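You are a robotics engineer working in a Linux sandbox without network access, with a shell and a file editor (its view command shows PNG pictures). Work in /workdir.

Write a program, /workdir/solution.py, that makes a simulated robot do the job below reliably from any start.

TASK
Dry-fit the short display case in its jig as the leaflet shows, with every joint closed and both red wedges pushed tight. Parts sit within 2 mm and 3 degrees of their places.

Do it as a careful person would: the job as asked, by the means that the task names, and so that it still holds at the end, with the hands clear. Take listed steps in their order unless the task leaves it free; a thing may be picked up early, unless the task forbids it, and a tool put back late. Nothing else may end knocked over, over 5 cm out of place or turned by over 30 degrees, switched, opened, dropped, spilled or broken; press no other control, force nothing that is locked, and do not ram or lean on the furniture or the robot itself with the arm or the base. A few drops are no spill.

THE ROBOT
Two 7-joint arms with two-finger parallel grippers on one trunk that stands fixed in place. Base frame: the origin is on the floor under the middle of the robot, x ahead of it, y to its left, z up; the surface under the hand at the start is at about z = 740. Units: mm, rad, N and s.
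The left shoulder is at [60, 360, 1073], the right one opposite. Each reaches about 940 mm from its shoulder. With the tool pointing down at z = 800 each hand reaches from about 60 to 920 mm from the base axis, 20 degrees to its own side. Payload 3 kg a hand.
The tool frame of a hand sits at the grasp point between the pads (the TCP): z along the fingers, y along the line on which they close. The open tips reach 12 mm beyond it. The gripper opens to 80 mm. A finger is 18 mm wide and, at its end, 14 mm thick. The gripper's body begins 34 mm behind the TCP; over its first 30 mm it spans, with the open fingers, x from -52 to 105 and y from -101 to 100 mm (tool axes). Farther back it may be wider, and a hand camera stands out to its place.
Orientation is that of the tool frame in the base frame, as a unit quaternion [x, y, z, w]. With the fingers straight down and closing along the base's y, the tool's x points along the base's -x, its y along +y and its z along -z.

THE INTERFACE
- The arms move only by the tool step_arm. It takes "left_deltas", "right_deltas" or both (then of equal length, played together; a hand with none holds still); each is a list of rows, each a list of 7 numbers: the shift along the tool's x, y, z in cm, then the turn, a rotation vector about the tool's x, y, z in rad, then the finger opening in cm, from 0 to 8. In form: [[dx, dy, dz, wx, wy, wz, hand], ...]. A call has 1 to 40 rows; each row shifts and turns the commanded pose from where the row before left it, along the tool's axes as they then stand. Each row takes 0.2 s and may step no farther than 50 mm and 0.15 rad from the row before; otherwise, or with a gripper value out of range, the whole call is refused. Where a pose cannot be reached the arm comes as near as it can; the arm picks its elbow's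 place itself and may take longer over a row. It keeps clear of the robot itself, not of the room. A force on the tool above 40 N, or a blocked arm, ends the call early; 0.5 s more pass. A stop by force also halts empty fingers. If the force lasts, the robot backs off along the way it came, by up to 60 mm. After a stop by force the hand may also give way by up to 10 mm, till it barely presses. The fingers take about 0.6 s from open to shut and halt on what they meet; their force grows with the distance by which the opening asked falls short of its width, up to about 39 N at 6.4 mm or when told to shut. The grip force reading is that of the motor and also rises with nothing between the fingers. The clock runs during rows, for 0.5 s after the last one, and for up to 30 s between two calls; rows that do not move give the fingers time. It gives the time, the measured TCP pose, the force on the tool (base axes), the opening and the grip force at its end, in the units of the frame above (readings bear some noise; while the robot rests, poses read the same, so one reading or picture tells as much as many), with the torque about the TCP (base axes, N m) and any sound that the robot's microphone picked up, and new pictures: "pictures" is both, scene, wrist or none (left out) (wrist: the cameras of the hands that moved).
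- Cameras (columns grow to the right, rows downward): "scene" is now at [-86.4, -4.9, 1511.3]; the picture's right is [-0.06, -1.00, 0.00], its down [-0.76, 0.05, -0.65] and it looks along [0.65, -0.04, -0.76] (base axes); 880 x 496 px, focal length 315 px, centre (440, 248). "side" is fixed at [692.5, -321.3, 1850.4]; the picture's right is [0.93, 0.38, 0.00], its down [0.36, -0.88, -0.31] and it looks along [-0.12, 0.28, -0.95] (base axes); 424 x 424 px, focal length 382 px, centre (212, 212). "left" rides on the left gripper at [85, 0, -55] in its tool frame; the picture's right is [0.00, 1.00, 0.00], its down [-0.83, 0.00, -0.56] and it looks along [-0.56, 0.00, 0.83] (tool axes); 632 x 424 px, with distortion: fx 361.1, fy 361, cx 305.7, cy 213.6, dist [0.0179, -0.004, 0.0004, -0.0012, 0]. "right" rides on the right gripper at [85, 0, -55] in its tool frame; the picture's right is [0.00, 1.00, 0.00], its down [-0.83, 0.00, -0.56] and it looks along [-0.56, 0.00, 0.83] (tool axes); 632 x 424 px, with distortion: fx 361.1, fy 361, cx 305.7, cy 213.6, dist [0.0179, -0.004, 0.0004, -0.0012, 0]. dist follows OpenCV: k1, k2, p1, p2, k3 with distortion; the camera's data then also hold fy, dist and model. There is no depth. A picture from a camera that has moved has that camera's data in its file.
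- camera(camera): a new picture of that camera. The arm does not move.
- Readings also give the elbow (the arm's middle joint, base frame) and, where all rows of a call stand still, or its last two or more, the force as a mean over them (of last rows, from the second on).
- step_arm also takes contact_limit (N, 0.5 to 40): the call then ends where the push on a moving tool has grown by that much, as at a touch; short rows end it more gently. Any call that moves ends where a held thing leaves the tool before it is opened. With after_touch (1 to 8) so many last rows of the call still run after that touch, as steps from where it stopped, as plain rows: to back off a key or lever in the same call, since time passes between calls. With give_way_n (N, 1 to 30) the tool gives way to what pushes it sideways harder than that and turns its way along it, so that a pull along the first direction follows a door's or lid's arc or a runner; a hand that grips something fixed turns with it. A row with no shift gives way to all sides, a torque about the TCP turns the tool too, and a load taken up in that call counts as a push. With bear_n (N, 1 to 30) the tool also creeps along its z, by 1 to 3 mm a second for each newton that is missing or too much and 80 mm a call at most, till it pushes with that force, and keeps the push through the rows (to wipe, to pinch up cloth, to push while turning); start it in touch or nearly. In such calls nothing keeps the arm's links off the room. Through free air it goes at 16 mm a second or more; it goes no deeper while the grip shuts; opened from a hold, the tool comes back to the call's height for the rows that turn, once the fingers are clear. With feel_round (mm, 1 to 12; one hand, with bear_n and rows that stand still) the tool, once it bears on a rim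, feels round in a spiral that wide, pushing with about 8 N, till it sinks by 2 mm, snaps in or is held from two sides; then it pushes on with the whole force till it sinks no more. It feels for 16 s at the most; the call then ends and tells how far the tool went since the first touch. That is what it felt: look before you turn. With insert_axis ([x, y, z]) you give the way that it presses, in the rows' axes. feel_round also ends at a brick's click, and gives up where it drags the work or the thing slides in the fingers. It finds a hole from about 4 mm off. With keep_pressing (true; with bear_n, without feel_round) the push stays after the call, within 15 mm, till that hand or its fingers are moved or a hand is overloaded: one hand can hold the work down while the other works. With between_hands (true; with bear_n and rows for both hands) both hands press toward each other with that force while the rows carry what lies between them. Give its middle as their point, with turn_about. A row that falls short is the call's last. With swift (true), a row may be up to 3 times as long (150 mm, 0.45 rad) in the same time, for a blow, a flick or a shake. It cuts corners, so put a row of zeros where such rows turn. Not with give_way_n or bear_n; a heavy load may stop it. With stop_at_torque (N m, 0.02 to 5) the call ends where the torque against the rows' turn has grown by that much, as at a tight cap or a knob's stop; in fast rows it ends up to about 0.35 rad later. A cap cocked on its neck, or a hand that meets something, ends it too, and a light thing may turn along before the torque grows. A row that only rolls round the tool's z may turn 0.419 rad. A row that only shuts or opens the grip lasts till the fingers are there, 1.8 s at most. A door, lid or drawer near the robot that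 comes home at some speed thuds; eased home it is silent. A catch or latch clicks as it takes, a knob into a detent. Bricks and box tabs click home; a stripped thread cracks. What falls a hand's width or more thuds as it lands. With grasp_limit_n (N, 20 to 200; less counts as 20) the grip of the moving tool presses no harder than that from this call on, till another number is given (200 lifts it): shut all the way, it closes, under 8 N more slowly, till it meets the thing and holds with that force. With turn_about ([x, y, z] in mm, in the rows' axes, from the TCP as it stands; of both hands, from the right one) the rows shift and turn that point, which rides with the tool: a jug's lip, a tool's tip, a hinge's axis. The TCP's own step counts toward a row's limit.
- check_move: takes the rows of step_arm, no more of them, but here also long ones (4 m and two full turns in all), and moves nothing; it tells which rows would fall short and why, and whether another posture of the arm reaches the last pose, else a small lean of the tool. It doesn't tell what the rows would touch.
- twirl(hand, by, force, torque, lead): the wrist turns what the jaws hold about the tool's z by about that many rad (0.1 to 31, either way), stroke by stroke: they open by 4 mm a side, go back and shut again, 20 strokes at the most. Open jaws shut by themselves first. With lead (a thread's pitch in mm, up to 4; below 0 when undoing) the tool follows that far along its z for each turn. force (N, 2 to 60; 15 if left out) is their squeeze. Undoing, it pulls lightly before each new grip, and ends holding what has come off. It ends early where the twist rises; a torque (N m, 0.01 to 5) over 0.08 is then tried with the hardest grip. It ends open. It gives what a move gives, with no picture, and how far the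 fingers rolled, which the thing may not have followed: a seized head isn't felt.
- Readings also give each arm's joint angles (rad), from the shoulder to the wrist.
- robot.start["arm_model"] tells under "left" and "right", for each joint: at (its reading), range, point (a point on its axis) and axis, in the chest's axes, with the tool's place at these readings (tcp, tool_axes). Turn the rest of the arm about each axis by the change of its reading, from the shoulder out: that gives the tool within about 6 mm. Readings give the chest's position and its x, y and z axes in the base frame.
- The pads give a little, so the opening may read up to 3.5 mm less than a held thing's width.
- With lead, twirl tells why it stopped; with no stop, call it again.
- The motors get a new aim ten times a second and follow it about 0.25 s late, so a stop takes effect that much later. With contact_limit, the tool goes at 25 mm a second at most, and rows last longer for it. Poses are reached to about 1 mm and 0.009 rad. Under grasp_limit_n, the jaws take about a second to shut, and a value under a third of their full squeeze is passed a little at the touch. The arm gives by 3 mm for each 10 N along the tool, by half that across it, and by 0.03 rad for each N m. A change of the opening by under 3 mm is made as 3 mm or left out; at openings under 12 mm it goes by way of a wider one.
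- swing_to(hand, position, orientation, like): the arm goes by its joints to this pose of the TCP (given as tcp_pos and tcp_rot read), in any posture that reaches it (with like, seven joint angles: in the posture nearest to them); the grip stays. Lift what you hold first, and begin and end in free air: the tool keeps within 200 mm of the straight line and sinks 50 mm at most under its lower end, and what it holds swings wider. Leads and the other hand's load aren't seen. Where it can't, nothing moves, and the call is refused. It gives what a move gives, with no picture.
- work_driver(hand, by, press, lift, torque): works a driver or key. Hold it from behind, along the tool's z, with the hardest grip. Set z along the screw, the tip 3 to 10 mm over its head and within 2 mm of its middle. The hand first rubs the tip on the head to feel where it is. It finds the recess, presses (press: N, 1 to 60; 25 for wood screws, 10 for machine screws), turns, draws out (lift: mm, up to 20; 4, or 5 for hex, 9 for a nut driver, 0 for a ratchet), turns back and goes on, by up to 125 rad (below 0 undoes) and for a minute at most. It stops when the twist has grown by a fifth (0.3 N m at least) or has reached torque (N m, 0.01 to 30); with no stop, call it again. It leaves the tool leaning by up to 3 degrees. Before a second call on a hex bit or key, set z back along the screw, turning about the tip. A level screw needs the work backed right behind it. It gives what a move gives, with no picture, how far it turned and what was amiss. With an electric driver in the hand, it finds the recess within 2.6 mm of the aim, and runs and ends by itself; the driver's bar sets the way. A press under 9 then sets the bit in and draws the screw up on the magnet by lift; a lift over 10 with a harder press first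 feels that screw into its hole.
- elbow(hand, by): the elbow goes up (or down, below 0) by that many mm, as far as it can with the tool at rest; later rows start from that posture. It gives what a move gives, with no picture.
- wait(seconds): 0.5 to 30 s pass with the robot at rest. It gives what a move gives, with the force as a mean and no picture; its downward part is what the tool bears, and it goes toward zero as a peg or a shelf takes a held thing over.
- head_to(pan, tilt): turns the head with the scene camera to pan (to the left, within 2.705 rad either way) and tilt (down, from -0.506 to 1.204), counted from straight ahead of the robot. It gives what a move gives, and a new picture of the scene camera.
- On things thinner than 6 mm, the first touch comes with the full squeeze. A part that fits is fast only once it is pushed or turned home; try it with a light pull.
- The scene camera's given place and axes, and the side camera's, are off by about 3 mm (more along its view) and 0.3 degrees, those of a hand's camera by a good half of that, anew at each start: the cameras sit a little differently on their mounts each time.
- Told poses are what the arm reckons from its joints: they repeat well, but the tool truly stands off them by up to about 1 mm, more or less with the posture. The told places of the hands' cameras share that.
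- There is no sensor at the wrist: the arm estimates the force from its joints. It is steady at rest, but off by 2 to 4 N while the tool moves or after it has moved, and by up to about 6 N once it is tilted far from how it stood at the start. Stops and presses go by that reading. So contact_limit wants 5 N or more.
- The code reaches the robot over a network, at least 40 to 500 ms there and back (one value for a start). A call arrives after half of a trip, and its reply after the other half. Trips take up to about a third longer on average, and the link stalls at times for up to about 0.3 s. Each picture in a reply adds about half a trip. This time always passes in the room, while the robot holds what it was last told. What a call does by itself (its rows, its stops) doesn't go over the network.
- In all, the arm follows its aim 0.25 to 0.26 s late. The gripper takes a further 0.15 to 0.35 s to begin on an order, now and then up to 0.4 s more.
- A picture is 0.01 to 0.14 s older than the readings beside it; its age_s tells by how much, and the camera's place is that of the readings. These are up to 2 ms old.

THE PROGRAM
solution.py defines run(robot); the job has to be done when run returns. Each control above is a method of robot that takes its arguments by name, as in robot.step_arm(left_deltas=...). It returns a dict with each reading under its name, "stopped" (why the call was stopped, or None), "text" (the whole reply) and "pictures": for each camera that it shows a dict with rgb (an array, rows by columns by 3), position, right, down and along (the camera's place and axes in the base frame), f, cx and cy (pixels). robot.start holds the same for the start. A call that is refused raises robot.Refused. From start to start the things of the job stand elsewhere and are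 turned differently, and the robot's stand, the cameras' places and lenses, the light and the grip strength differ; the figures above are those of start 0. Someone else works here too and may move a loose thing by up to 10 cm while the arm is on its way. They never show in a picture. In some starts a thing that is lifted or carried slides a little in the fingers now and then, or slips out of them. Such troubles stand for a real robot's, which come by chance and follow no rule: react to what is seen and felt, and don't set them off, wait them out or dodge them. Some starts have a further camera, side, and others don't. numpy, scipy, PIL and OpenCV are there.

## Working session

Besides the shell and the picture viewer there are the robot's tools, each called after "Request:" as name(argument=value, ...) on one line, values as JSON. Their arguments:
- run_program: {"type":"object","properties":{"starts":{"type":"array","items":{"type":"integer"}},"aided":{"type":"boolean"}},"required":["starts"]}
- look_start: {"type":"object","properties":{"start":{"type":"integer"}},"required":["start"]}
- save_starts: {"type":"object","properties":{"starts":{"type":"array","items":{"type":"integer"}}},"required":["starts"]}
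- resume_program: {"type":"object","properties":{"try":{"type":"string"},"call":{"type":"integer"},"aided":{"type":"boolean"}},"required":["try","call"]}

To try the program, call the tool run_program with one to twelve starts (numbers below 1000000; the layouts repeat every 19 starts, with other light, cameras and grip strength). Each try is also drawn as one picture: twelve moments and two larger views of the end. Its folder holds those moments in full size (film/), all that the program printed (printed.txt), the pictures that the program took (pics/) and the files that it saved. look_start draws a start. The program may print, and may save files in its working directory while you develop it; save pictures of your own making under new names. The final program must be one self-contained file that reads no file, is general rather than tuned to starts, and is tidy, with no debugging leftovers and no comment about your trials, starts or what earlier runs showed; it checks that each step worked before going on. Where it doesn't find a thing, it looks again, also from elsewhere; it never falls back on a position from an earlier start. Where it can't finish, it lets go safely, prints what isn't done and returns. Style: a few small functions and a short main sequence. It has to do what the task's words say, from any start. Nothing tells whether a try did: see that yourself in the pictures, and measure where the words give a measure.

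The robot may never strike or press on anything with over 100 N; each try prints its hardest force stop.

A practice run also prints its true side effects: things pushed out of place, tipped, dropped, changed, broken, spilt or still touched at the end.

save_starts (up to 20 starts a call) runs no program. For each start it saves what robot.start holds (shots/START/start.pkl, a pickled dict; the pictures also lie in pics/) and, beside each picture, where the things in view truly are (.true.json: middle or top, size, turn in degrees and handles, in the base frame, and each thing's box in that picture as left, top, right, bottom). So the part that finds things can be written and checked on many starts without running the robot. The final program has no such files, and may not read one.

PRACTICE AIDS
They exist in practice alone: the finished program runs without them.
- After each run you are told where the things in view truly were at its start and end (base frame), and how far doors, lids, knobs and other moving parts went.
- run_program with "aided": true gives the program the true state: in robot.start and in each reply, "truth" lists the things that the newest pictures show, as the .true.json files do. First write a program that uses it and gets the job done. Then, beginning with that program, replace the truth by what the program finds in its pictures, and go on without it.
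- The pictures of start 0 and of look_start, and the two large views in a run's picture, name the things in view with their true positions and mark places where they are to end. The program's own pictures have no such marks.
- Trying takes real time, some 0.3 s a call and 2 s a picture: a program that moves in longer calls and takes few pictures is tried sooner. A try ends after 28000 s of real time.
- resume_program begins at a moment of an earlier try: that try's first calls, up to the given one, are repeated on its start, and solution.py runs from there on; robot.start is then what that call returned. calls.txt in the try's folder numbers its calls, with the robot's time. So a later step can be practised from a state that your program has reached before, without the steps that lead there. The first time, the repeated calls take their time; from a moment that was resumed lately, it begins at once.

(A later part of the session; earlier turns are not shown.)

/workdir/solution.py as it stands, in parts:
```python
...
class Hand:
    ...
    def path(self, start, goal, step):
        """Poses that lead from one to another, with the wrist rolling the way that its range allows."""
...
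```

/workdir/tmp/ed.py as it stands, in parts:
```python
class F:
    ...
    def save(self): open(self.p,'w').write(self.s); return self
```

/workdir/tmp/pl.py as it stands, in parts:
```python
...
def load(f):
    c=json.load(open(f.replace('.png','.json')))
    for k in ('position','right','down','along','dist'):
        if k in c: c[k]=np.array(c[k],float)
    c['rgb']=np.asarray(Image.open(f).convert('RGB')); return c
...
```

```bash
cd /workdir && cat > tmp/around.py <<'EOF'
import glob, json, os, sys
import numpy as np
from PIL import Image, ImageDraw
def pics(run):
    return sorted((f for f in glob.glob(f'runs/{run}/pics/*.png') if ('left' in f or 'right' in f) and not os.path.basename(f).startswith('000')),key=lambda f:int(os.path.basename(f).split('_')[0]))
for s,n in ((118,378),(120,445),(122,366),(123,341),(127,368)):
    P=pics(f'038_start{s}')
    i=[k for k,f in enumerate(P) if int(os.path.basename(f).split('_')[0])==n][0]
    sel=P[i-8:i+1]
    W,H=632,424
    im=Image.new('RGB',(W*3,H*3))
    for k,f in enumerate(sel):
        a=Image.open(f).convert('RGB'); d=ImageDraw.Draw(a)
        pos=json.load(open(f.replace('.png','.json')))['position']
        d.rectangle((0,0,330,14),fill='black'); d.text((2,2),f"{s} {os.path.basename(f)} {np.round(pos)}",fill='yellow')
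        im.paste(a,((k%3)*W,(k//3)*H))
    im.save(f'tmp/around_{s}.png')
EOF
python tmp/around.py; sed -n 850,1250p solution.py
```

```text
# Width across the pads and the play to open with; the pads' line in the part's frame; and the choices of
# height, of place along the part, of pitch in the pads, and of tipping or twisting the part as they close.
Grip = namedtuple("Grip", "width play line heights offsets pitches tips twists")
LEANS = np.radians([0, -10, 10, -20, 20, -26, 26])
TIPS = np.radians([0, -6, 6, -12, 12, -17, 17, -22, 22])
GRIPS = {
    "side": Grip(16, 10, pose(), (43, 50), (0, -36, 36, -72, 72), LEANS[:5], TIPS, (0,)),
    "end": Grip(16, 10, pose(), (43, 50), (0, -30, 30), LEANS[:5], TIPS, (0,)),
    "board": Grip(47.6, 10, pose(), (14.3,), (-64, 64), (0,), (0,), (0,)),
    "wedge": Grip(38, 10, pose(y=2.8, yaw=-0.07), (23, 25, 29), (0, -18, 18),
                  np.r_[LEANS[:5], -0.52, 0.52, -0.62, 0.62], TIPS[:5], (0, -0.25, 0.25, -0.5, 0.5)),
    "divider": Grip(5.8, 8, pose(), (34,), (0, -20, 20, -40, 40), LEANS[:5], (0,), (0,)),
}

EASY, DEAR, HOPELESS = 45, 70, 1000

# The tool's pose in a part's frame as it is held and as it is picked, the face of the part that is down,
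# the width between the pads and the opening to pick it with.
Way = namedtuple("Way", "hold pick face width opening cost")
Grasp = namedtuple("Grasp", "hand part way goal cost")

# Shut fingers at a part; the direction in which they push it, or None where they press on its top; and how
# far they go before it follows.
Touch = namedtuple("Touch", "hand at ahead slack cost")


def section(kind, face):
    """The width and height of a part that lies on one of its four long faces, of which 0 is its proper foot."""
    return (GRIPS[kind].width, SHAPES[kind].high[2])[::-1 if face % 2 else 1]


def sole(kind, face):
    """The middle of that face in the part's frame, with z into the part."""
    middle = GRIPS[kind].line @ pose(z=SHAPES[kind].high[2] / 2)
    return middle @ pose(roll=face * QUARTER) @ pose(z=-section(kind, face)[1] / 2)


def uprightness(part, face=0):
    return (part.pose @ sole(part.kind, face))[2, 2]


def ways_of(grip, kind, face):
    """The ways to hold a part between the pads that a grip's choices give."""
    ways, top = [], section(kind, face)[1]
    for height, offset, pitch, tip, twist, turn in product(*grip[3:], (0, np.pi)):
        hold = grip.line @ tool_pose(offset, 0, height, turn, pitch)
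        depth, slant = top - height + TIP, grip.width / 2 * abs(np.tan(tip))
        pivot = grip.line @ pose(offset, 0, top - depth / 2)
        rise = max(slant - (top - depth / 2) * (1 - np.cos(tip)), 0)
        pick = pivot @ pose(z=rise, yaw=twist, roll=tip) @ inv(pivot) @ hold
        opening = grip.width / np.cos(tip) / np.cos(twist) + depth * abs(np.tan(tip)) + 22 * abs(np.tan(twist))
        cost = height - grip.heights[0] + 0.4 * abs(offset) + 100 * abs(pitch) + 120 * abs(tip) + 80 * abs(twist)
        if depth - slant - rise > 2.5:
            ways += [Way(pose(yaw=flip) @ hold, pick, face, grip.width, round(opening + grip.play), cost)
                     for flip in ((0, np.pi) if kind in REVERSIBLE and not face else (0,))]
    return ways


@lru_cache(None)
def holds(kind):
    """The ways to hold a part for fitting it; a board goes in with the fingers at its near end."""
    return [way for way in ways_of(GRIPS[kind], kind, 0) if kind != "board" or way.hold[0, 3] < 0]


@lru_cache(None)
def rescue_holds(kind, face):
    """The ways to hold a part that has fallen on this face, some of them with little play."""
    (width, top), far = section(kind, face), min(SHAPES[kind].high[0] - 7, 56)
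    low, offsets = max(top - 9, 14.3), [0, far / 2, far] + [66, 71] * (kind in REVERSIBLE)
    heights = sorted({max(top - 9, 10) if face else low, low, low + 1.2, low + 6, top + 8.5})
    grip = Grip(width, 10, sole(kind, face), heights, np.unique(np.outer([-1, 1], offsets)), LEANS, TIPS[:5], (0,))
    ways = ways_of(grip, kind, face)
    return ways + [way._replace(opening=way.opening - 6, cost=way.cost + 20) for way in ways]


def ways_as_it_lies(part):
    return [way for face in range(4) if uprightness(part, face) > 0.55 for way in rescue_holds(part.kind, face)]


def gap(shape, at, bodies, least=10.0):
    """The distance between a shape at this pose and the bodies, where it is under the least one given."""
    points = apply(at, shape.points)
    low, high = points.min(0) - least, points.max(0) + least
    for body in bodies:
        solids = body.solids()
        if (solids.min((0, 1)) < high).all() and (solids.max((0, 1)) > low).all():
            least = min(least, clearance(points, solids).min(),
                        clearance(apply(inv(at) @ body.pose, body.shape.points[::5]), shape.solids).min())
    return least


def room(opening, at, bodies):
    """How far the gripper keeps from the bodies and the table."""
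    shape = gripper(opening)
    height = apply(at, shape.solids)[..., 2].min() - TABLE + 0.6
    return gap(shape, at, bodies, min(height, 10)) if height > 0 else height


def strain(hand, at, spare):
    """A cost for working near the arm's limits, and an endless one beyond them."""
    left, roll = hand.spare(at) - spare, np.degrees(abs(hand.roll(at)))
    if not 0 < left < 480 or roll > 155 or at[2, 2] > -0.65 or at[0, 3] - FLANGE * at[0, 2] < 320:
        return np.inf
    return max(30 - left, left - 430, 0) + max(roll - 100, 0) / 3


def only_fingers(part, hold):
    """Whether the gripper's body keeps off a part, with the tool at this pose in the part's frame."""
    return clearance(apply(inv(hold), part.shape.points), PALM).min() > 2


def can_pick(part, way, others):
    """Whether the gripper has room round a part."""
    return only_fingers(part, way.hold) and room(way.opening, part.pose @ way.pick, others) > 2


def can_put(way, goal, others):
    """Whether the gripper has room to let a part go at a pose."""
    return room(round(way.width + 8), goal @ way.hold, others) > 0.5


def plan(hands, parts, ways, goal, bodies, dearest=HOPELESS):
    """The cheapest grasp that brings one of the parts to a pose, or just lifts it, if there is any."""
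    options = []
    for hand, part, way in product(hands, parts, [way for way in ways if way.cost < dearest]):
        cost = way.cost + strain(hand, part.pose @ way.pick, 6)
        if cost < dearest and goal is not None:
            cost += strain(hand, goal @ way.hold, 14)
            cost += 3 * abs(yaw_of(goal @ way.hold)) + 0.01 * norm((part.pose - goal)[:2, 3])
        if cost < dearest:
            options.append(Grasp(hand, part, way, goal, cost))
    for grasp in sorted(options, key=price):
        others = [body for body in bodies if body is not grasp.part]
        if can_pick(grasp.part, grasp.way, others) and (goal is None or can_put(grasp.way, goal, others)):
            return grasp
    return None


def price(grasp):
    return grasp.cost if grasp else HOPELESS


def half_taken(kind, way):
    """The half of a part's length, 1 or -1, to which the gripper's body keeps; 0 if it is over the middle."""
    along = apply(inv(GRIPS[kind].line) @ way.hold, PALM)[..., 0]
    return int(along.min() > 0.5) - int(along.max() < -0.5)


def taking_way(kind, given):
    """The way for the other hand to take a held part by its free half, a quarter turn nearer to upright."""
    face = 1 if given.face == 2 else 0
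    on_table = pose(z=TABLE) @ inv(sole(kind, face))
    return next(way for way in sorted(rescue_holds(kind, face), key=price)
                if half_taken(kind, way) == -half_taken(kind, given) and can_put(way, on_table, []))


def spots(part, face, others, area):
    """Free places to stand a part on this face within an area of the table, the least changed first."""
    def cells(points):
        return ((points[..., :2] - NEAR_RIGHT) / CELL).round().astype(np.int32).clip(0, np.array(free.shape) - 1)

    free = np.zeros(((FAR_LEFT - NEAR_RIGHT) / CELL).astype(int), np.uint8)
    cv2.fillConvexPoly(free, cv2.convexHull(cells(area)[:, ::-1].copy()), 1)
    for solid in [solid for body in others for solid in body.solids()]:
        cv2.fillConvexPoly(free, cv2.convexHull(cells(solid)[:, ::-1].copy()), 0)
    free = ndimage.distance_transform_edt(np.pad(free[1:-1, 1:-1], 1)) * CELL > section(part.kind, face)[0] / 2 + 12
    near, found = part.pose @ sole(part.kind, face), []
    places = near[:2, 3] + np.mgrid[-500:501:25, -700:701:25].reshape(2, -1).T
    for turn in np.radians(range(-165, 181, 15)):
        middle_line = apply(pose(yaw=yaw_of(near) + turn), np.outer(np.linspace(-1, 1, 17), [part.shape.high[0], 0, 0]))
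        fits = free[tuple(cells(places[:, None] + middle_line[:, :2]).T)].all(0)
        found += [(norm(place - near[:2, 3]) + 70 * abs(turn), *place, turn) for place in places[fits]]
    for _, x, y, turn in sorted(found):
        yield pose(x, y, TABLE, yaw_of(near) + turn) @ inv(sole(part.kind, face))


def removal(hands, part, suits, bodies, area):
    """A grasp that takes a part to the nearest free place that suits."""
    others = [body for body in bodies if body is not part]
    standing = [body for body in others if not body.foreseen]
    lift = plan(hands, [part], holds(part.kind), None, standing)
    if lift is None:
        return None
    ways = [way for way in holds(part.kind) if way.cost < lift.cost + 25
            and min(strain(hand, part.pose @ way.pick, 6) for hand in hands) < np.inf and can_pick(part, way, standing)]
    for spot in spots(part, 0, others, area):
        grasp = plan(hands, [part], ways, spot, standing, lift.cost + 25)
        if grasp and suits(Body(part.kind, spot), others):
            return grasp
    return None


def neighbours(wanted, bodies, reach):
    """The loose parts, other than those from the racks, within reach of the wanted ones."""
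    return [part for part in bodies if part.kind in ("side", "end", "wedge") and not part.fitted
            and part not in wanted and gap(part.shape, part.pose, wanted, reach) < reach]


def clearing(hands, parts, wanted, bodies, area):
    """The easiest move of one of these parts to well away from the wanted ones."""
    def aside(moved, others):
        return (gap(moved.shape, moved.pose, wanted, 110) >= 110
                and plan(hands, [moved], holds(moved.kind), None, others, EASY))

    return min((removal(hands, part, aside, bodies, area) for part in parts), key=price, default=None)


def rearrangement(hands, wanted, goal, bodies, area):
    """The easiest move of a loose part that helps to fetch a wanted one: of that itself or of one in its way."""
    def handy(moved, others):
        return plan(hands, [moved], ways, goal, [body for body in others if not body.foreseen], EASY)

    def lift(without=None):
        return price(plan(hands, wanted, ways, None, [body for body in standing if body is not without]))

    ways, standing = holds(wanted[0].kind), [body for body in bodies if not body.foreseen]
    moves, now = [removal(hands, part, handy, bodies, area) for part in wanted if part.kind not in REVERSIBLE], lift()
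    hindering = [part for part in neighbours(wanted, standing, 110) if now > EASY and lift(part) < now - 15]
    return min(moves + [clearing(hands, hindering, wanted, bodies, area)], key=price)


def touches(hands, part, others):
    """The ways for shut fingers to shift a part, the surest first: to push it from an end, or to press on its top."""
    face = max(range(4), key=lambda face: uprightness(part, face))
    top, length = part.pose @ sole(part.kind, face) @ pose(z=section(part.kind, face)[1]), part.shape.high[0]
    heading = np.arctan2(part.pose[1, 0], part.pose[0, 0])
    places = [(40 + 40 * abs(along), 300, top @ pose(along * length), None) for along in (0, -0.4, 0.4, -0.7, 0.7)]
    for end, apart in product((-1, 1), (17, 24, 34)):
        x, y, z = apply(part.pose, part.shape.middle + [end * (length + apart), 0, 0])
        places.append((apart - 17, 60, pose(x, y, max(z - 1.2, TABLE + 2.2), heading), -end * pose(yaw=heading)[:3, 0]))
    options = []
    for (cost, leaning, place, ahead), turn, lean in product(places, range(4), (0, -0.3, 0.3, -0.6, 0.6)):
        at = place @ pose(0, 0, 9 * abs(lean), turn * QUARTER, lean) @ DOWN @ pose(z=-TIP)
        if only_fingers(part, inv(part.pose) @ at) and room(0, at, others + [part] * (ahead is not None)) > 2:
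            slack, cost = 8 if ahead is None else gap(gripper(0), at, [part], 30) + 2, cost + leaning * abs(lean)
            options += [Touch(hand, at, ahead, slack, cost + strain(hand, at, 8)) for hand in hands]
    return sorted((touch for touch in options if touch.cost < HOPELESS), key=price)


def shifts(part, others, area):
    """Level moves along which a part meets nothing; a tall one only goes lengthwise."""
    width, top = section(part.kind, max(range(4), key=lambda face: uprightness(part, face)))
    turns = np.radians(range(0, 360, 180 if top > 1.8 * width else 30))
    headings = np.arctan2(part.pose[1, 0], part.pose[0, 0]) + turns
    moves = [pose(8 * np.cos(heading), 8 * np.sin(heading)) for heading in headings]
    least = min(gap(part.shape, raised(part.pose, 1.5), others), 0) - 1.5
    for count in range(1, 33):
        moves = [move for move in moves for at in [pose(*count * move[:3, 3]) @ raised(part.pose, 1.5)]
                 if gap(part.shape, at, others) > least
                 and clearance(np.r_[at[:2, 3], TABLE - 15][None], area[None]) < 0]
        if count in (2, 4, 7, 10, 14, 19, 25, 32):
            yield from (count * move[:3, 3] for move in moves)


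def stroke(touch, shift):
    """The way that the fingers go to shift a part so."""
    return shift * (1 + touch.slack / norm(shift))


def dragging(hands, part, bodies, area):
    """A touch and a shift that bring a part to where it can be gripped, or else to somewhere roomy."""
    def serves(touch, shift):
        way = np.linspace(stroke(touch, shift), 0, int(norm(shift) / 30) + 2, False)
        return ((touch.ahead is None or touch.ahead @ shift > 0.99 * norm(shift))
                and all(strain(touch.hand, at, 8) < np.inf and room(0, at, others) > 2
                        for at in (pose(*step) @ touch.at for step in way)))

    others = [body for body in bodies if body is not part]
    options, ways = touches(hands, part, others), ways_as_it_lies(part)
    moves = [(touch, shift) for shift in shifts(part, others, area)
             for touch in islice((touch for touch in options if serves(touch, shift)), 1)]
    if not moves:
        raise Trouble(f"the {part.kind} can be neither gripped nor drawn out")
    for touch, shift in sorted(moves, key=lambda move: move[0].cost + norm(move[1])):
        if plan(hands, [Body(part.kind, pose(*shift) @ part.pose)], ways, None, others, DEAR):
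            return touch, shift
    return max(moves, key=lambda move: gap(part.shape, pose(*move[1]) @ raised(part.pose, 1.5), others, 40)
               - move[0].cost / 10 + np.random.uniform(0, 15))


# ---------------------------------------------------------------- the bench

CLEAR = TABLE + 76
CRUISE = 865.0
LEVEL_ENOUGH = 0.997
SAGS = 0, -0.05, 0.05, -0.1, 0.1, -0.17, 0.17, -0.25, 0.25


class Bench:
    """The two hands and all that is known of the things on the table."""

    def __init__(self, robot):
        self.hands = [Hand(robot, "left"), Hand(robot, "right")]
        self.busy = list(self.hands)
        self.jig = self.leaflet = self.palette = self.handled = None
        self.parts, self.racks, self.shelves, self.lost, self.done = [], [], [], {}, 0
        self.outlooks = cycle([(0, 0, 0), (30, -50, -40), (-30, 40, -40)])

    def bodies(self):
        return [self.jig, self.leaflet] + self.parts

    def obstacles(self):
        return self.bodies() + self.racks

    def loose(self, *kinds):
        return [part for part in self.parts if not part.fitted and part.kind in (kinds or GRIPS)]

    def fitted(self, *kinds):
        """The parts that are in the jig, in the order in which they came."""
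        return [part for part in self.parts if part.fitted and part.kind in (kinds or GRIPS)]

    def note(self, part, at, fitted):
        """Keep in mind that a part has come to rest at this pose."""
        part.pose, part.hand, part.fitted = at, None, fitted
        self.parts.append(self.parts.pop(self.parts.index(part)))

    def at(self, *place, **turn):
        """A pose given in the jig's frame."""
        return self.jig.pose @ pose(*place, **turn)

    def in_jig(self, part):
        return inv(self.jig.pose) @ part.pose

    def place(self, part):
        return self.in_jig(part)[:2, 3]

    def frame_to_come(self):
        return [Body("side", self.at(72, 0, 0, -QUARTER), True), Body("end", self.at(0, 152), True),
                Body("end", self.at(0, -152), True)]

    def area(self):
        """The outline of the bench top round the jig."""
        return apply(self.jig.pose, BENCH)

    def park(self, hand):
        """Bring a hand to its own side, and its arm into a plain posture."""
        home = tool_pose(380, hand.side * 520, 1080)
        with suppress(Stuck):
            hand.go(*self.way(hand, home), step=48)
            if not hand.wound():
                return
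        hand.swing(home)

    def travel(self, hand, goal):
        """Bring the tool to a pose over the tops of the things, with the other hand out of the way."""
        for other in self.busy:
            if other is not hand:
                self.park(other)
        self.busy = [hand]
        if hand.load or not hand.wound():
            with suppress(Stuck):
                return hand.go(*self.way(hand, goal))
        self.park(hand)
        hand.go(*self.way(hand, goal))

    def way(self, hand, goal):
        """Poses that lead up, back from the leaflet, across and down again."""
        start, level, swing = inv(hand.drift) @ hand.aim, CRUISE, 150
        for part in self.parts:
            if part.hand is hand:
                corners = apply(part.pose, part.shape.solids)
                level = CLEAR + max(TIP, *[-(corners @ at[2, :3]).min() for at in (start, goal)])
                swing = max(swing, norm(corners, axis=-1).max() + 10)
        high = [hand.eased(raised(at, max(level - at[2, 3], 0))) for at in (start, goal)]
        if self.leaflet is None or norm(to_twist(inv(start) @ goal) * [1, 1, 0, 300, 300, 300]) < 60:
            return [*high, goal]
        limit = self.leaflet.pose[0, 3] - swing
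        back = [pose(min(limit + max(at[2, 3] - CRUISE, 0) / 2 - at[0, 3], 0)) @ at for at in high]
        return [high[0], *back, high[1], goal]

    def photograph(self, hand, poses):
        views = []
        hand.drift, hand.opening = np.eye(4), 80.0
        for at in poses:
            self.travel(hand, hand.eased(at))
            views.append(hand.look())
        return views

    def scan(self):
        """Pictures of the whole table, each time from other places."""
        views, shift = [], pose(*next(self.outlooks))
        for hand, lanes in zip(self.hands, ((100, 350, 600), (20, -190, -420))):
            taken = self.photograph(hand, [shift @ tool_pose(480, y, 1060, 0, 0.35) for y in lanes[::-1]]
                                    + [shift @ tool_pose(680, y, 1060, 0, 0.1) for y in lanes])
            hand.mount.grey = np.median(np.concatenate([view.image[view.free][::7] for view in taken]), 0)
            views += taken
        return views

    def circle(self, place):
        """Pictures of a place from all round."""
        centre = pose(*place, TABLE + 180)
        hand = min(self.hands, key=lambda hand: norm(hand.shoulder[:2] - place))
        ahead = hand.bearing(centre) - hand.side * np.pi / 4
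        poses = [hand.eased(centre @ pose(yaw=ahead + turn) @ tool_pose(back, 0, 0, 0, pitch)) for turn, back, pitch in
                 ((-2.4, -45, 0), (-1.2, -45, 0), (0, -45, 0), (0, 45, 0.5), (1.2, -45, 0), (2.4, -45, 0))]
        possible = [at for at in poses if room(80, at, [self.leaflet]) > 9 and abs(hand.roll(at)) < 2.8]
        return self.photograph(hand, possible)

    def find_jig(self, views):
        """Find the jig and the leaflet, and set the cameras right on the jig; gives the views taken for it."""
        found = find(views, "jig", [], 0.45)
```

View /workdir/tmp/around_118.png

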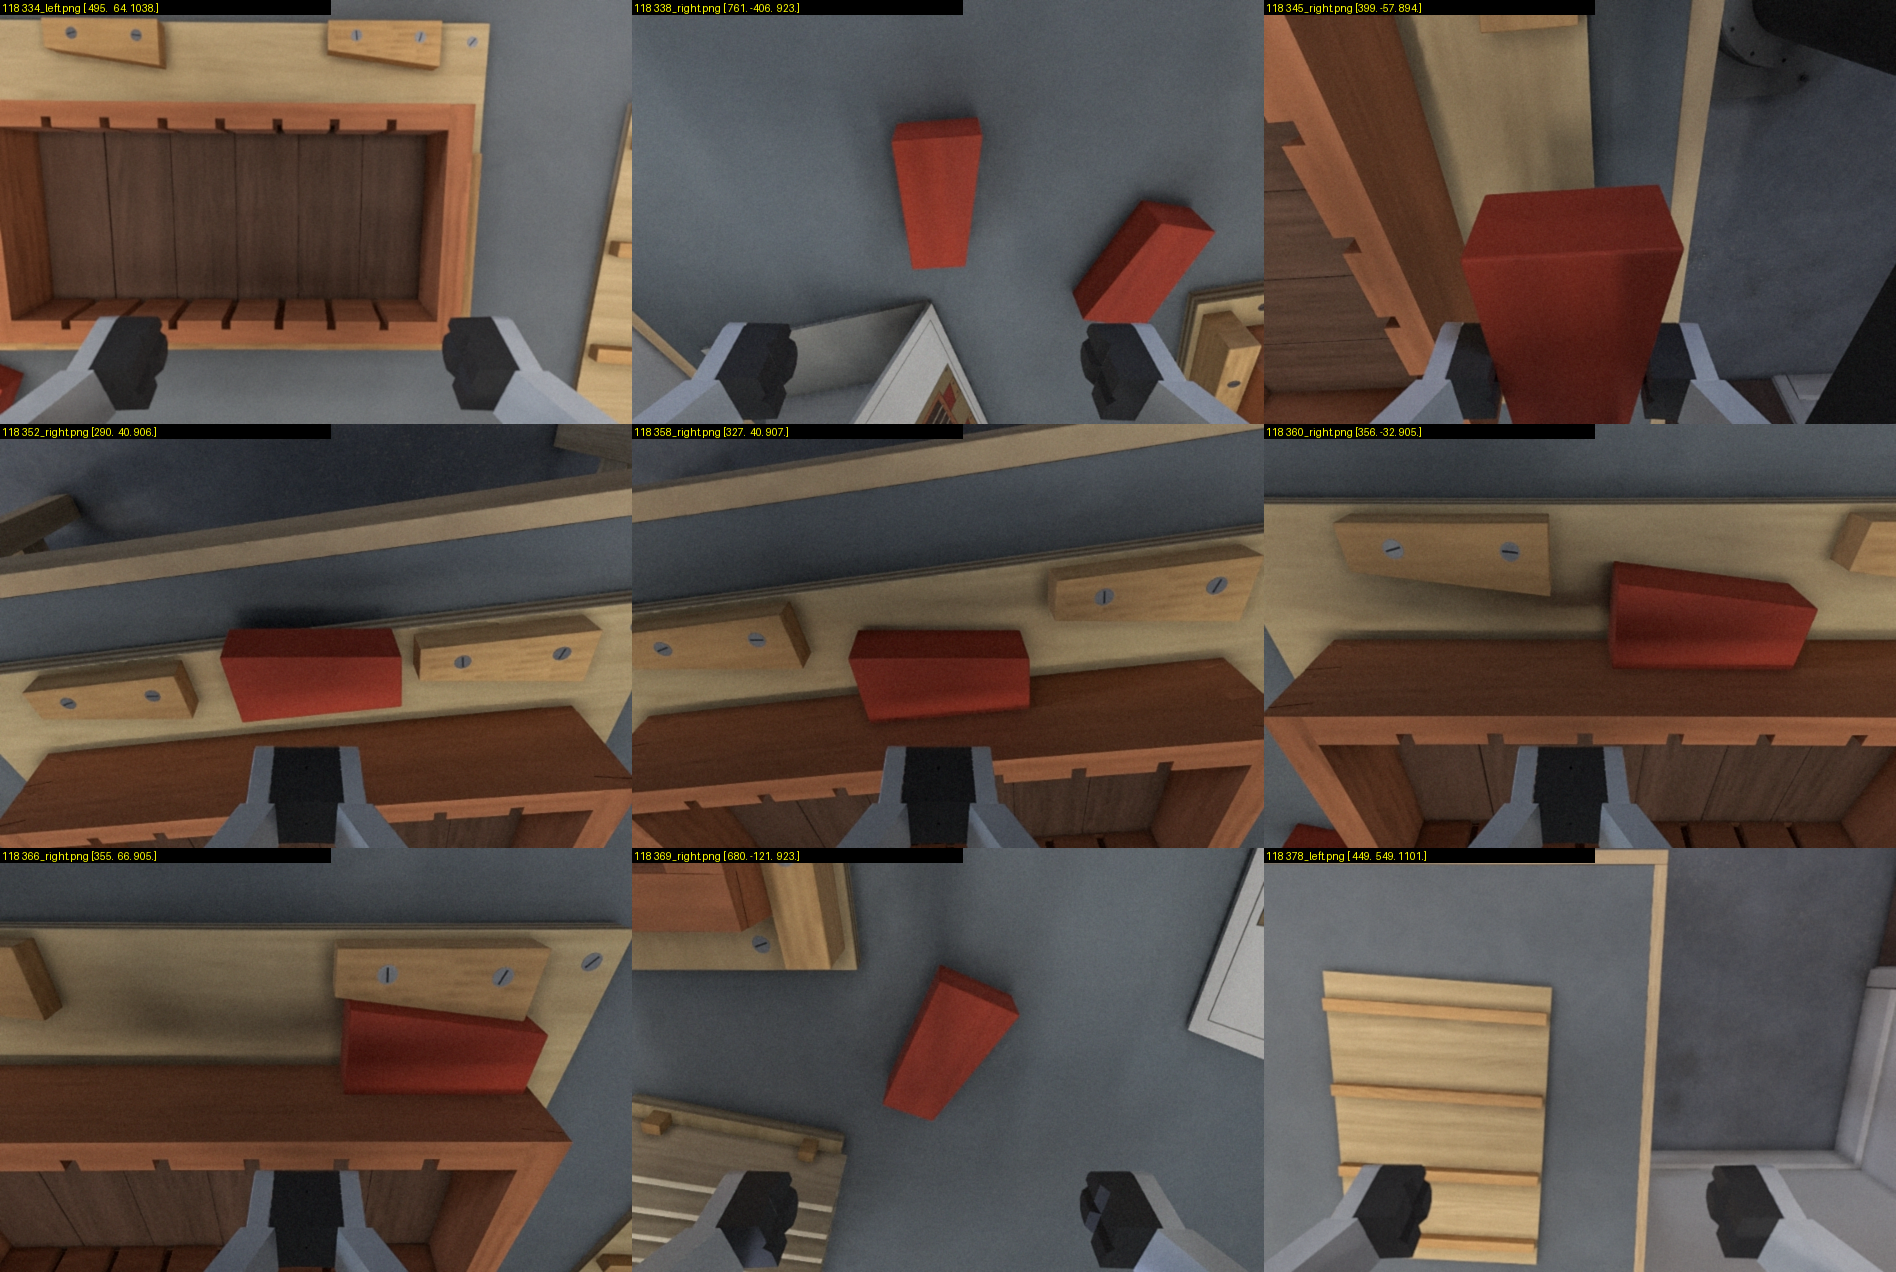

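```bash
cd /workdir && cat > tmp/wedge_track.py <<'EOF'
import glob, json, os, sys
import numpy as np, cv2
from PIL import Image
def pics(run):
    return sorted((f for f in glob.glob(f'runs/{run}/pics/*.png') if ('left' in f or 'right' in f) and not os.path.basename(f).startswith('000')),key=lambda f:int(os.path.basename(f).split('_')[0]))
for s,n in ((118,378),(120,445),(122,366),(123,341),(127,368)):
    P=pics(f'038_start{s}')
    i=[k for k,f in enumerate(P) if int(os.path.basename(f).split('_')[0])==n][0]
    print('==',s)
    for f in P[i-3:i+28]:
        a=np.array(Image.open(f).convert('RGB')).astype(float); J=json.load(open(f.replace('.png','.json')))
        r,g,b=a[...,0],a[...,1],a[...,2]
        m=((r>2.3*g)&(r>2.3*b)&(r>70)&(g<1.45*b+3)).astype(np.uint8)
        m=cv2.morphologyEx(m,cv2.MORPH_OPEN,np.ones((5,5)))
        k,lab,st,cen=cv2.connectedComponentsWithStats(m)
        out=[]
        for j in range(1,k):
            x,y,w,h,ar=st[j]
            if ar<500 or x<2 or y<2 or x+w>630 or y+h>422: continue
            d=np.array(J['along'])+np.array(J['right'])*(cen[j][0]-J['cx'])/J['f']+np.array(J['down'])*(cen[j][1]-J['cy'])/J['f']
            p=np.array(J['position']); t=(755-p[2])/d[2]
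            out.append(tuple(np.round((p+t*d)[:2]).astype(int).tolist()))
        print(os.path.basename(f),out)
EOF
python tmp/wedge_track.py; ls runs/038_start118; sed -n 360,382p runs/038_start118/calls.txt | cut -c1-260
```

```text
== 118
360_right.png [(450, 37)]
366_right.png [(452, 137)]
369_right.png [(686, -222)]
378_left.png []
380_left.png [(441, 111)]
382_left.png [(441, 126)]
384_left.png []
386_left.png []
389_left.png []
392_right.png [(674, -326)]
394_right.png [(701, -301)]
396_right.png [(439, 139), (695, -321)]
398_right.png []
400_right.png [(694, -304)]
402_right.png [(693, -297)]
405_right.png [(699, -304)]
407_right.png [(699, -303)]
409_right.png [(691, -304)]
411_right.png [(695, -301)]
413_right.png [(692, -305)]
415_right.png [(694, -301)]
417_right.png [(432, 130)]
419_right.png [(433, 118)]
422_right.png [(452, 138)]
427_right.png [(452, 139)]
429_right.png [(694, -300)]
436_right.png [(445, -126)]
443_right.png [(450, -160)]
449_right.png [(454, -60)]
451_right.png []
458_right.png []
== 120
427_right.png [(446, 129)]
433_right.png [(448, 228)]
436_right.png [(662, -99)]
445_left.png []
447_left.png [(446, 213)]
449_left.png [(448, 222)]
451_left.png []
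453_left.png []
455_left.png []
459_right.png []
462_right.png [(623, -168)]
465_right.png [(442, 235), (595, -184)]
468_right.png []
471_right.png [(620, -166)]
474_right.png [(626, -156), (625, -181)]
478_right.png [(620, -161)]
481_right.png [(619, -166)]
484_right.png [(626, -164)]
489_right.png [(624, -166)]
491_right.png [(615, -172)]
493_right.png [(627, -162)]
496_right.png [(427, 234)]
498_right.png []
500_right.png [(448, 228)]
505_right.png [(448, 228)]
508_left.png [(621, -167)]
515_left.png [(431, -116)]
519_left.png [(427, -64), (446, -140)]
526_left.png [(446, -61)]
532_left.png [(453, 32)]
535_right.png []
== 122
348_right.png [(395, 131)]
354_right.png [(393, 236), (411, 195), (410, 220), (411, 243)]
357_right.png [(602, -409)]
366_left.png []
368_left.png [(387, 220)]
370_left.png [(386, 233)]
372_left.png []
374_left.png []
377_left.png []
380_right.png [(654, -441)]
382_right.png [(630, -429)]
384_right.png []
386_right.png []
388_right.png []
390_right.png [(667, -444)]
393_right.png [(660, -438)]
395_right.png [(655, -437)]
397_right.png [(656, -442)]
399_right.png [(661, -443)]
401_right.png []
403_right.png [(662, -444)]
406_right.png [(384, 230)]
408_right.png [(387, 223)]
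410_right.png [(396, 234)]
415_right.png [(395, 236), (412, 222)]
417_right.png [(662, -444)]
424_right.png []
431_right.png [(393, -62)]
437_right.png [(401, 33)]
440_left.png []
448_left.png []
== 123
327_right.png []
329_right.png []
332_right.png [(724, -296)]
341_left.png []
343_left.png []
345_left.png []
347_left.png []
349_left.png []
352_left.png []
355_right.png [(713, -377)]
357_right.png [(715, -368)]
359_right.png []
361_right.png []
363_right.png [(712, -377), (746, -466)]
365_right.png [(713, -377), (744, -466)]
368_right.png [(708, -370), (744, -468)]
370_right.png [(712, -377), (741, -463)]
372_right.png [(743, -464), (713, -378)]
374_right.png [(747, -464), (712, -376)]
376_right.png [(706, -395)]
378_right.png [(747, -458), (710, -371)]
380_right.png []
382_right.png []
385_right.png []
391_right.png []
393_right.png []
395_right.png [(713, -376), (740, -466)]
403_right.png [(516, 67)]
409_right.png [(514, 25)]
415_right.png [(558, 21)]
417_right.png [(554, 30)]
== 127
352_right.png [(502, 75)]
355_right.png [(500, 83)]
362_right.png [(502, 166)]
368_left.png []
371_left.png [(492, 152)]
373_left.png [(494, 170)]
376_left.png []
378_left.png []
380_left.png []
383_right.png []
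385_right.png []
387_right.png [(493, 166)]
389_right.png [(829, -252)]
391_right.png [(828, -253)]
393_right.png [(828, -252)]
395_right.png [(485, 162)]
397_right.png [(490, 159)]
400_right.png [(502, 166)]
406_right.png [(505, 183)]
408_right.png [(828, -246)]
415_right.png []
422_right.png [(496, -111)]
428_right.png [(505, -17)]
430_right.png []
438_right.png []
449_right.png [(486, -30), (486, 180)]
451_right.png [(488, -37), (489, 177)]
453_right.png []
461_right.png []
472_right.png [(486, -30), (486, 181)]
474_right.png [(488, -38), (488, 177)]
calls.txt
film
film.png
pics
printed.txt
solution.py
360 825.2 s camera
361 829.0 s step_arm
362 829.3 s camera
363 833.0 s step_arm
364 833.2 s camera
365 836.1 s step_arm
366 836.4 s camera
367 841.3 s step_arm
368 841.6 s camera
369 845.7 s step_arm
370 846.0 s camera
371 861.3 s step_arm
372 861.6 s camera
373 864.3 s step_arm
374 864.5 s camera
375 868.5 s step_arm
376 868.7 s camera
377 870.6 s step_arm
378 873.3 s step_arm
379 877.2 s step_arm
380 879.8 s step_arm
381 880.0 s camera
382 888.1 s step_arm
```

View /workdir/tmp/around_127.png

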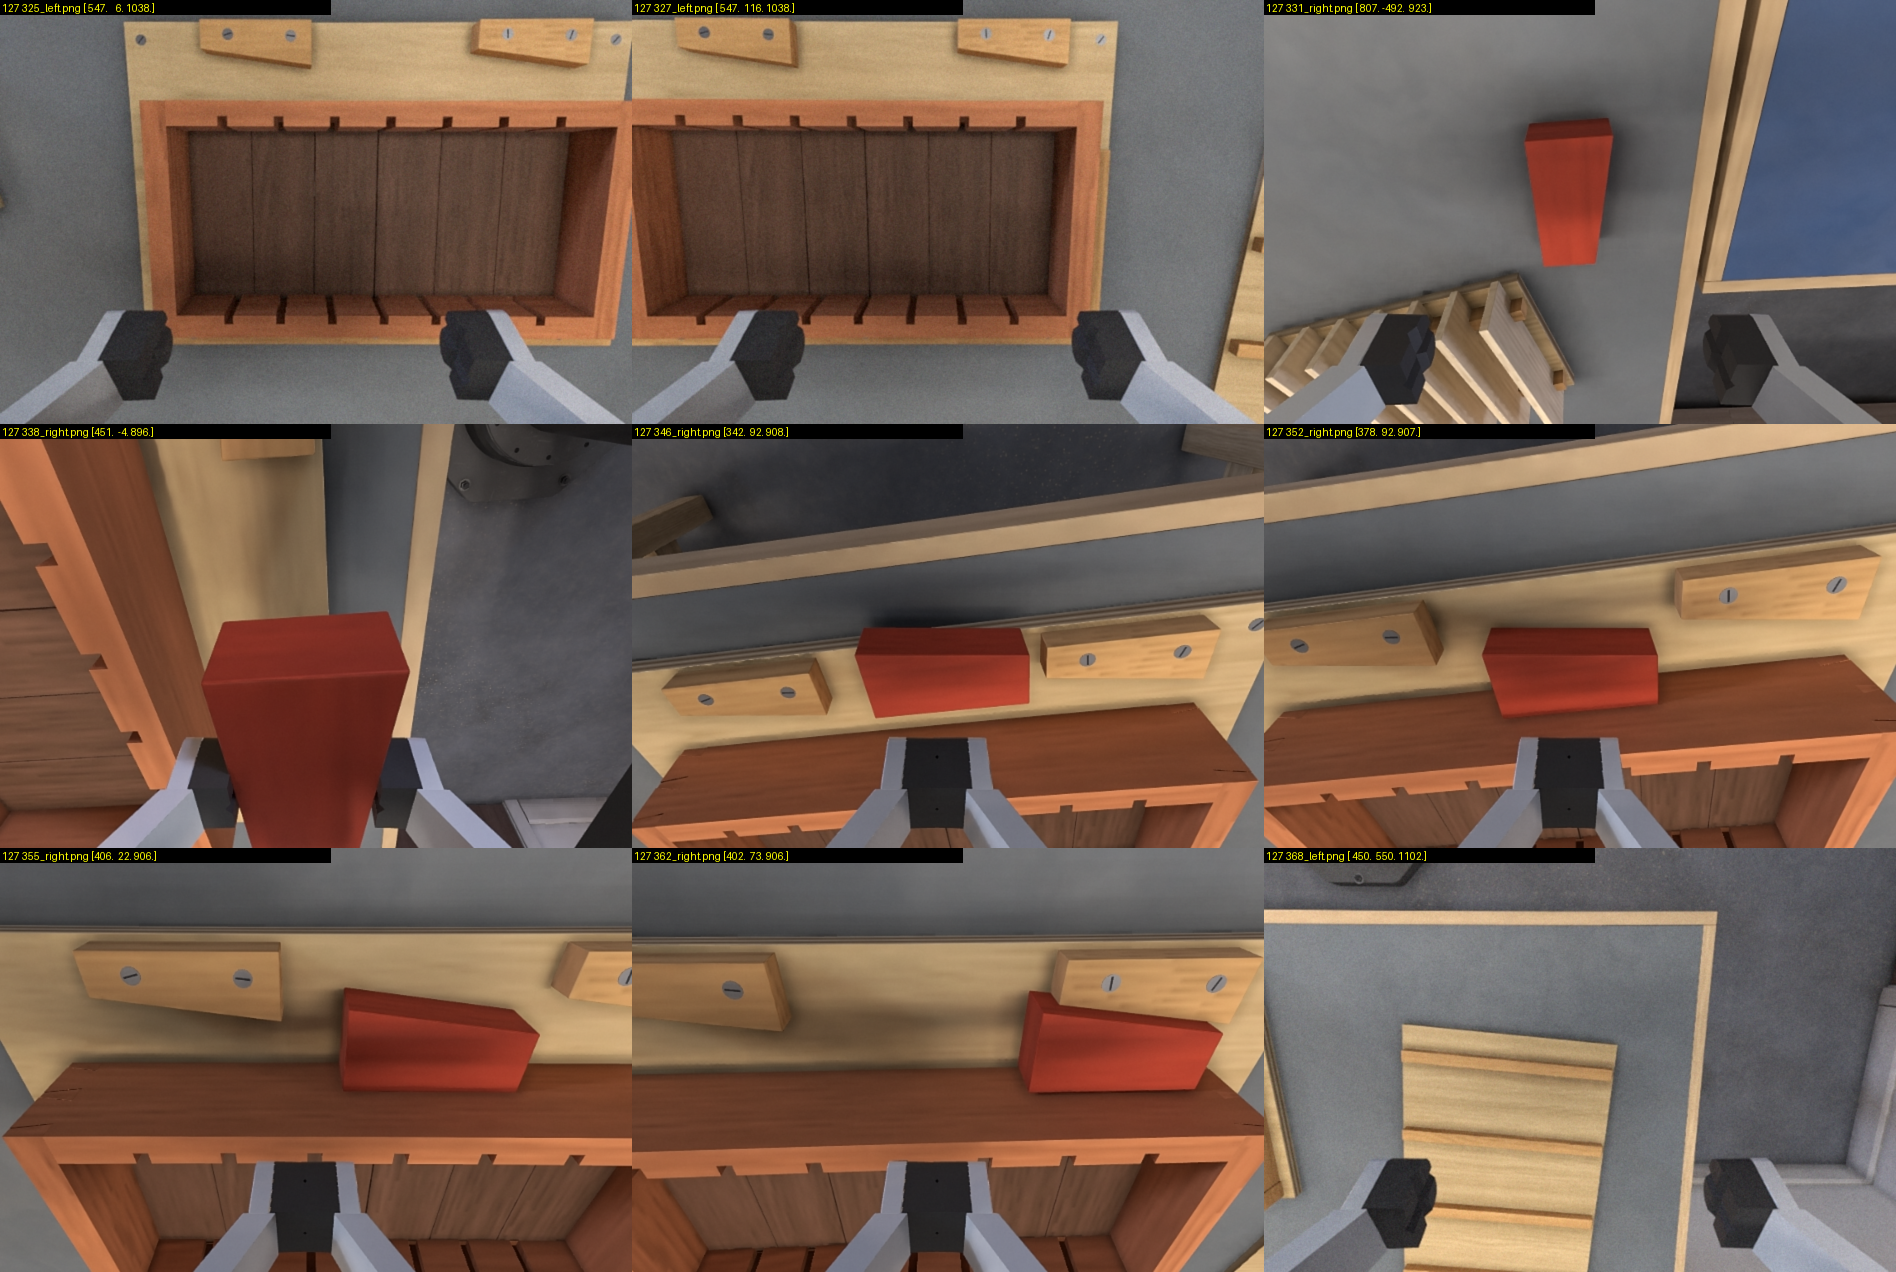

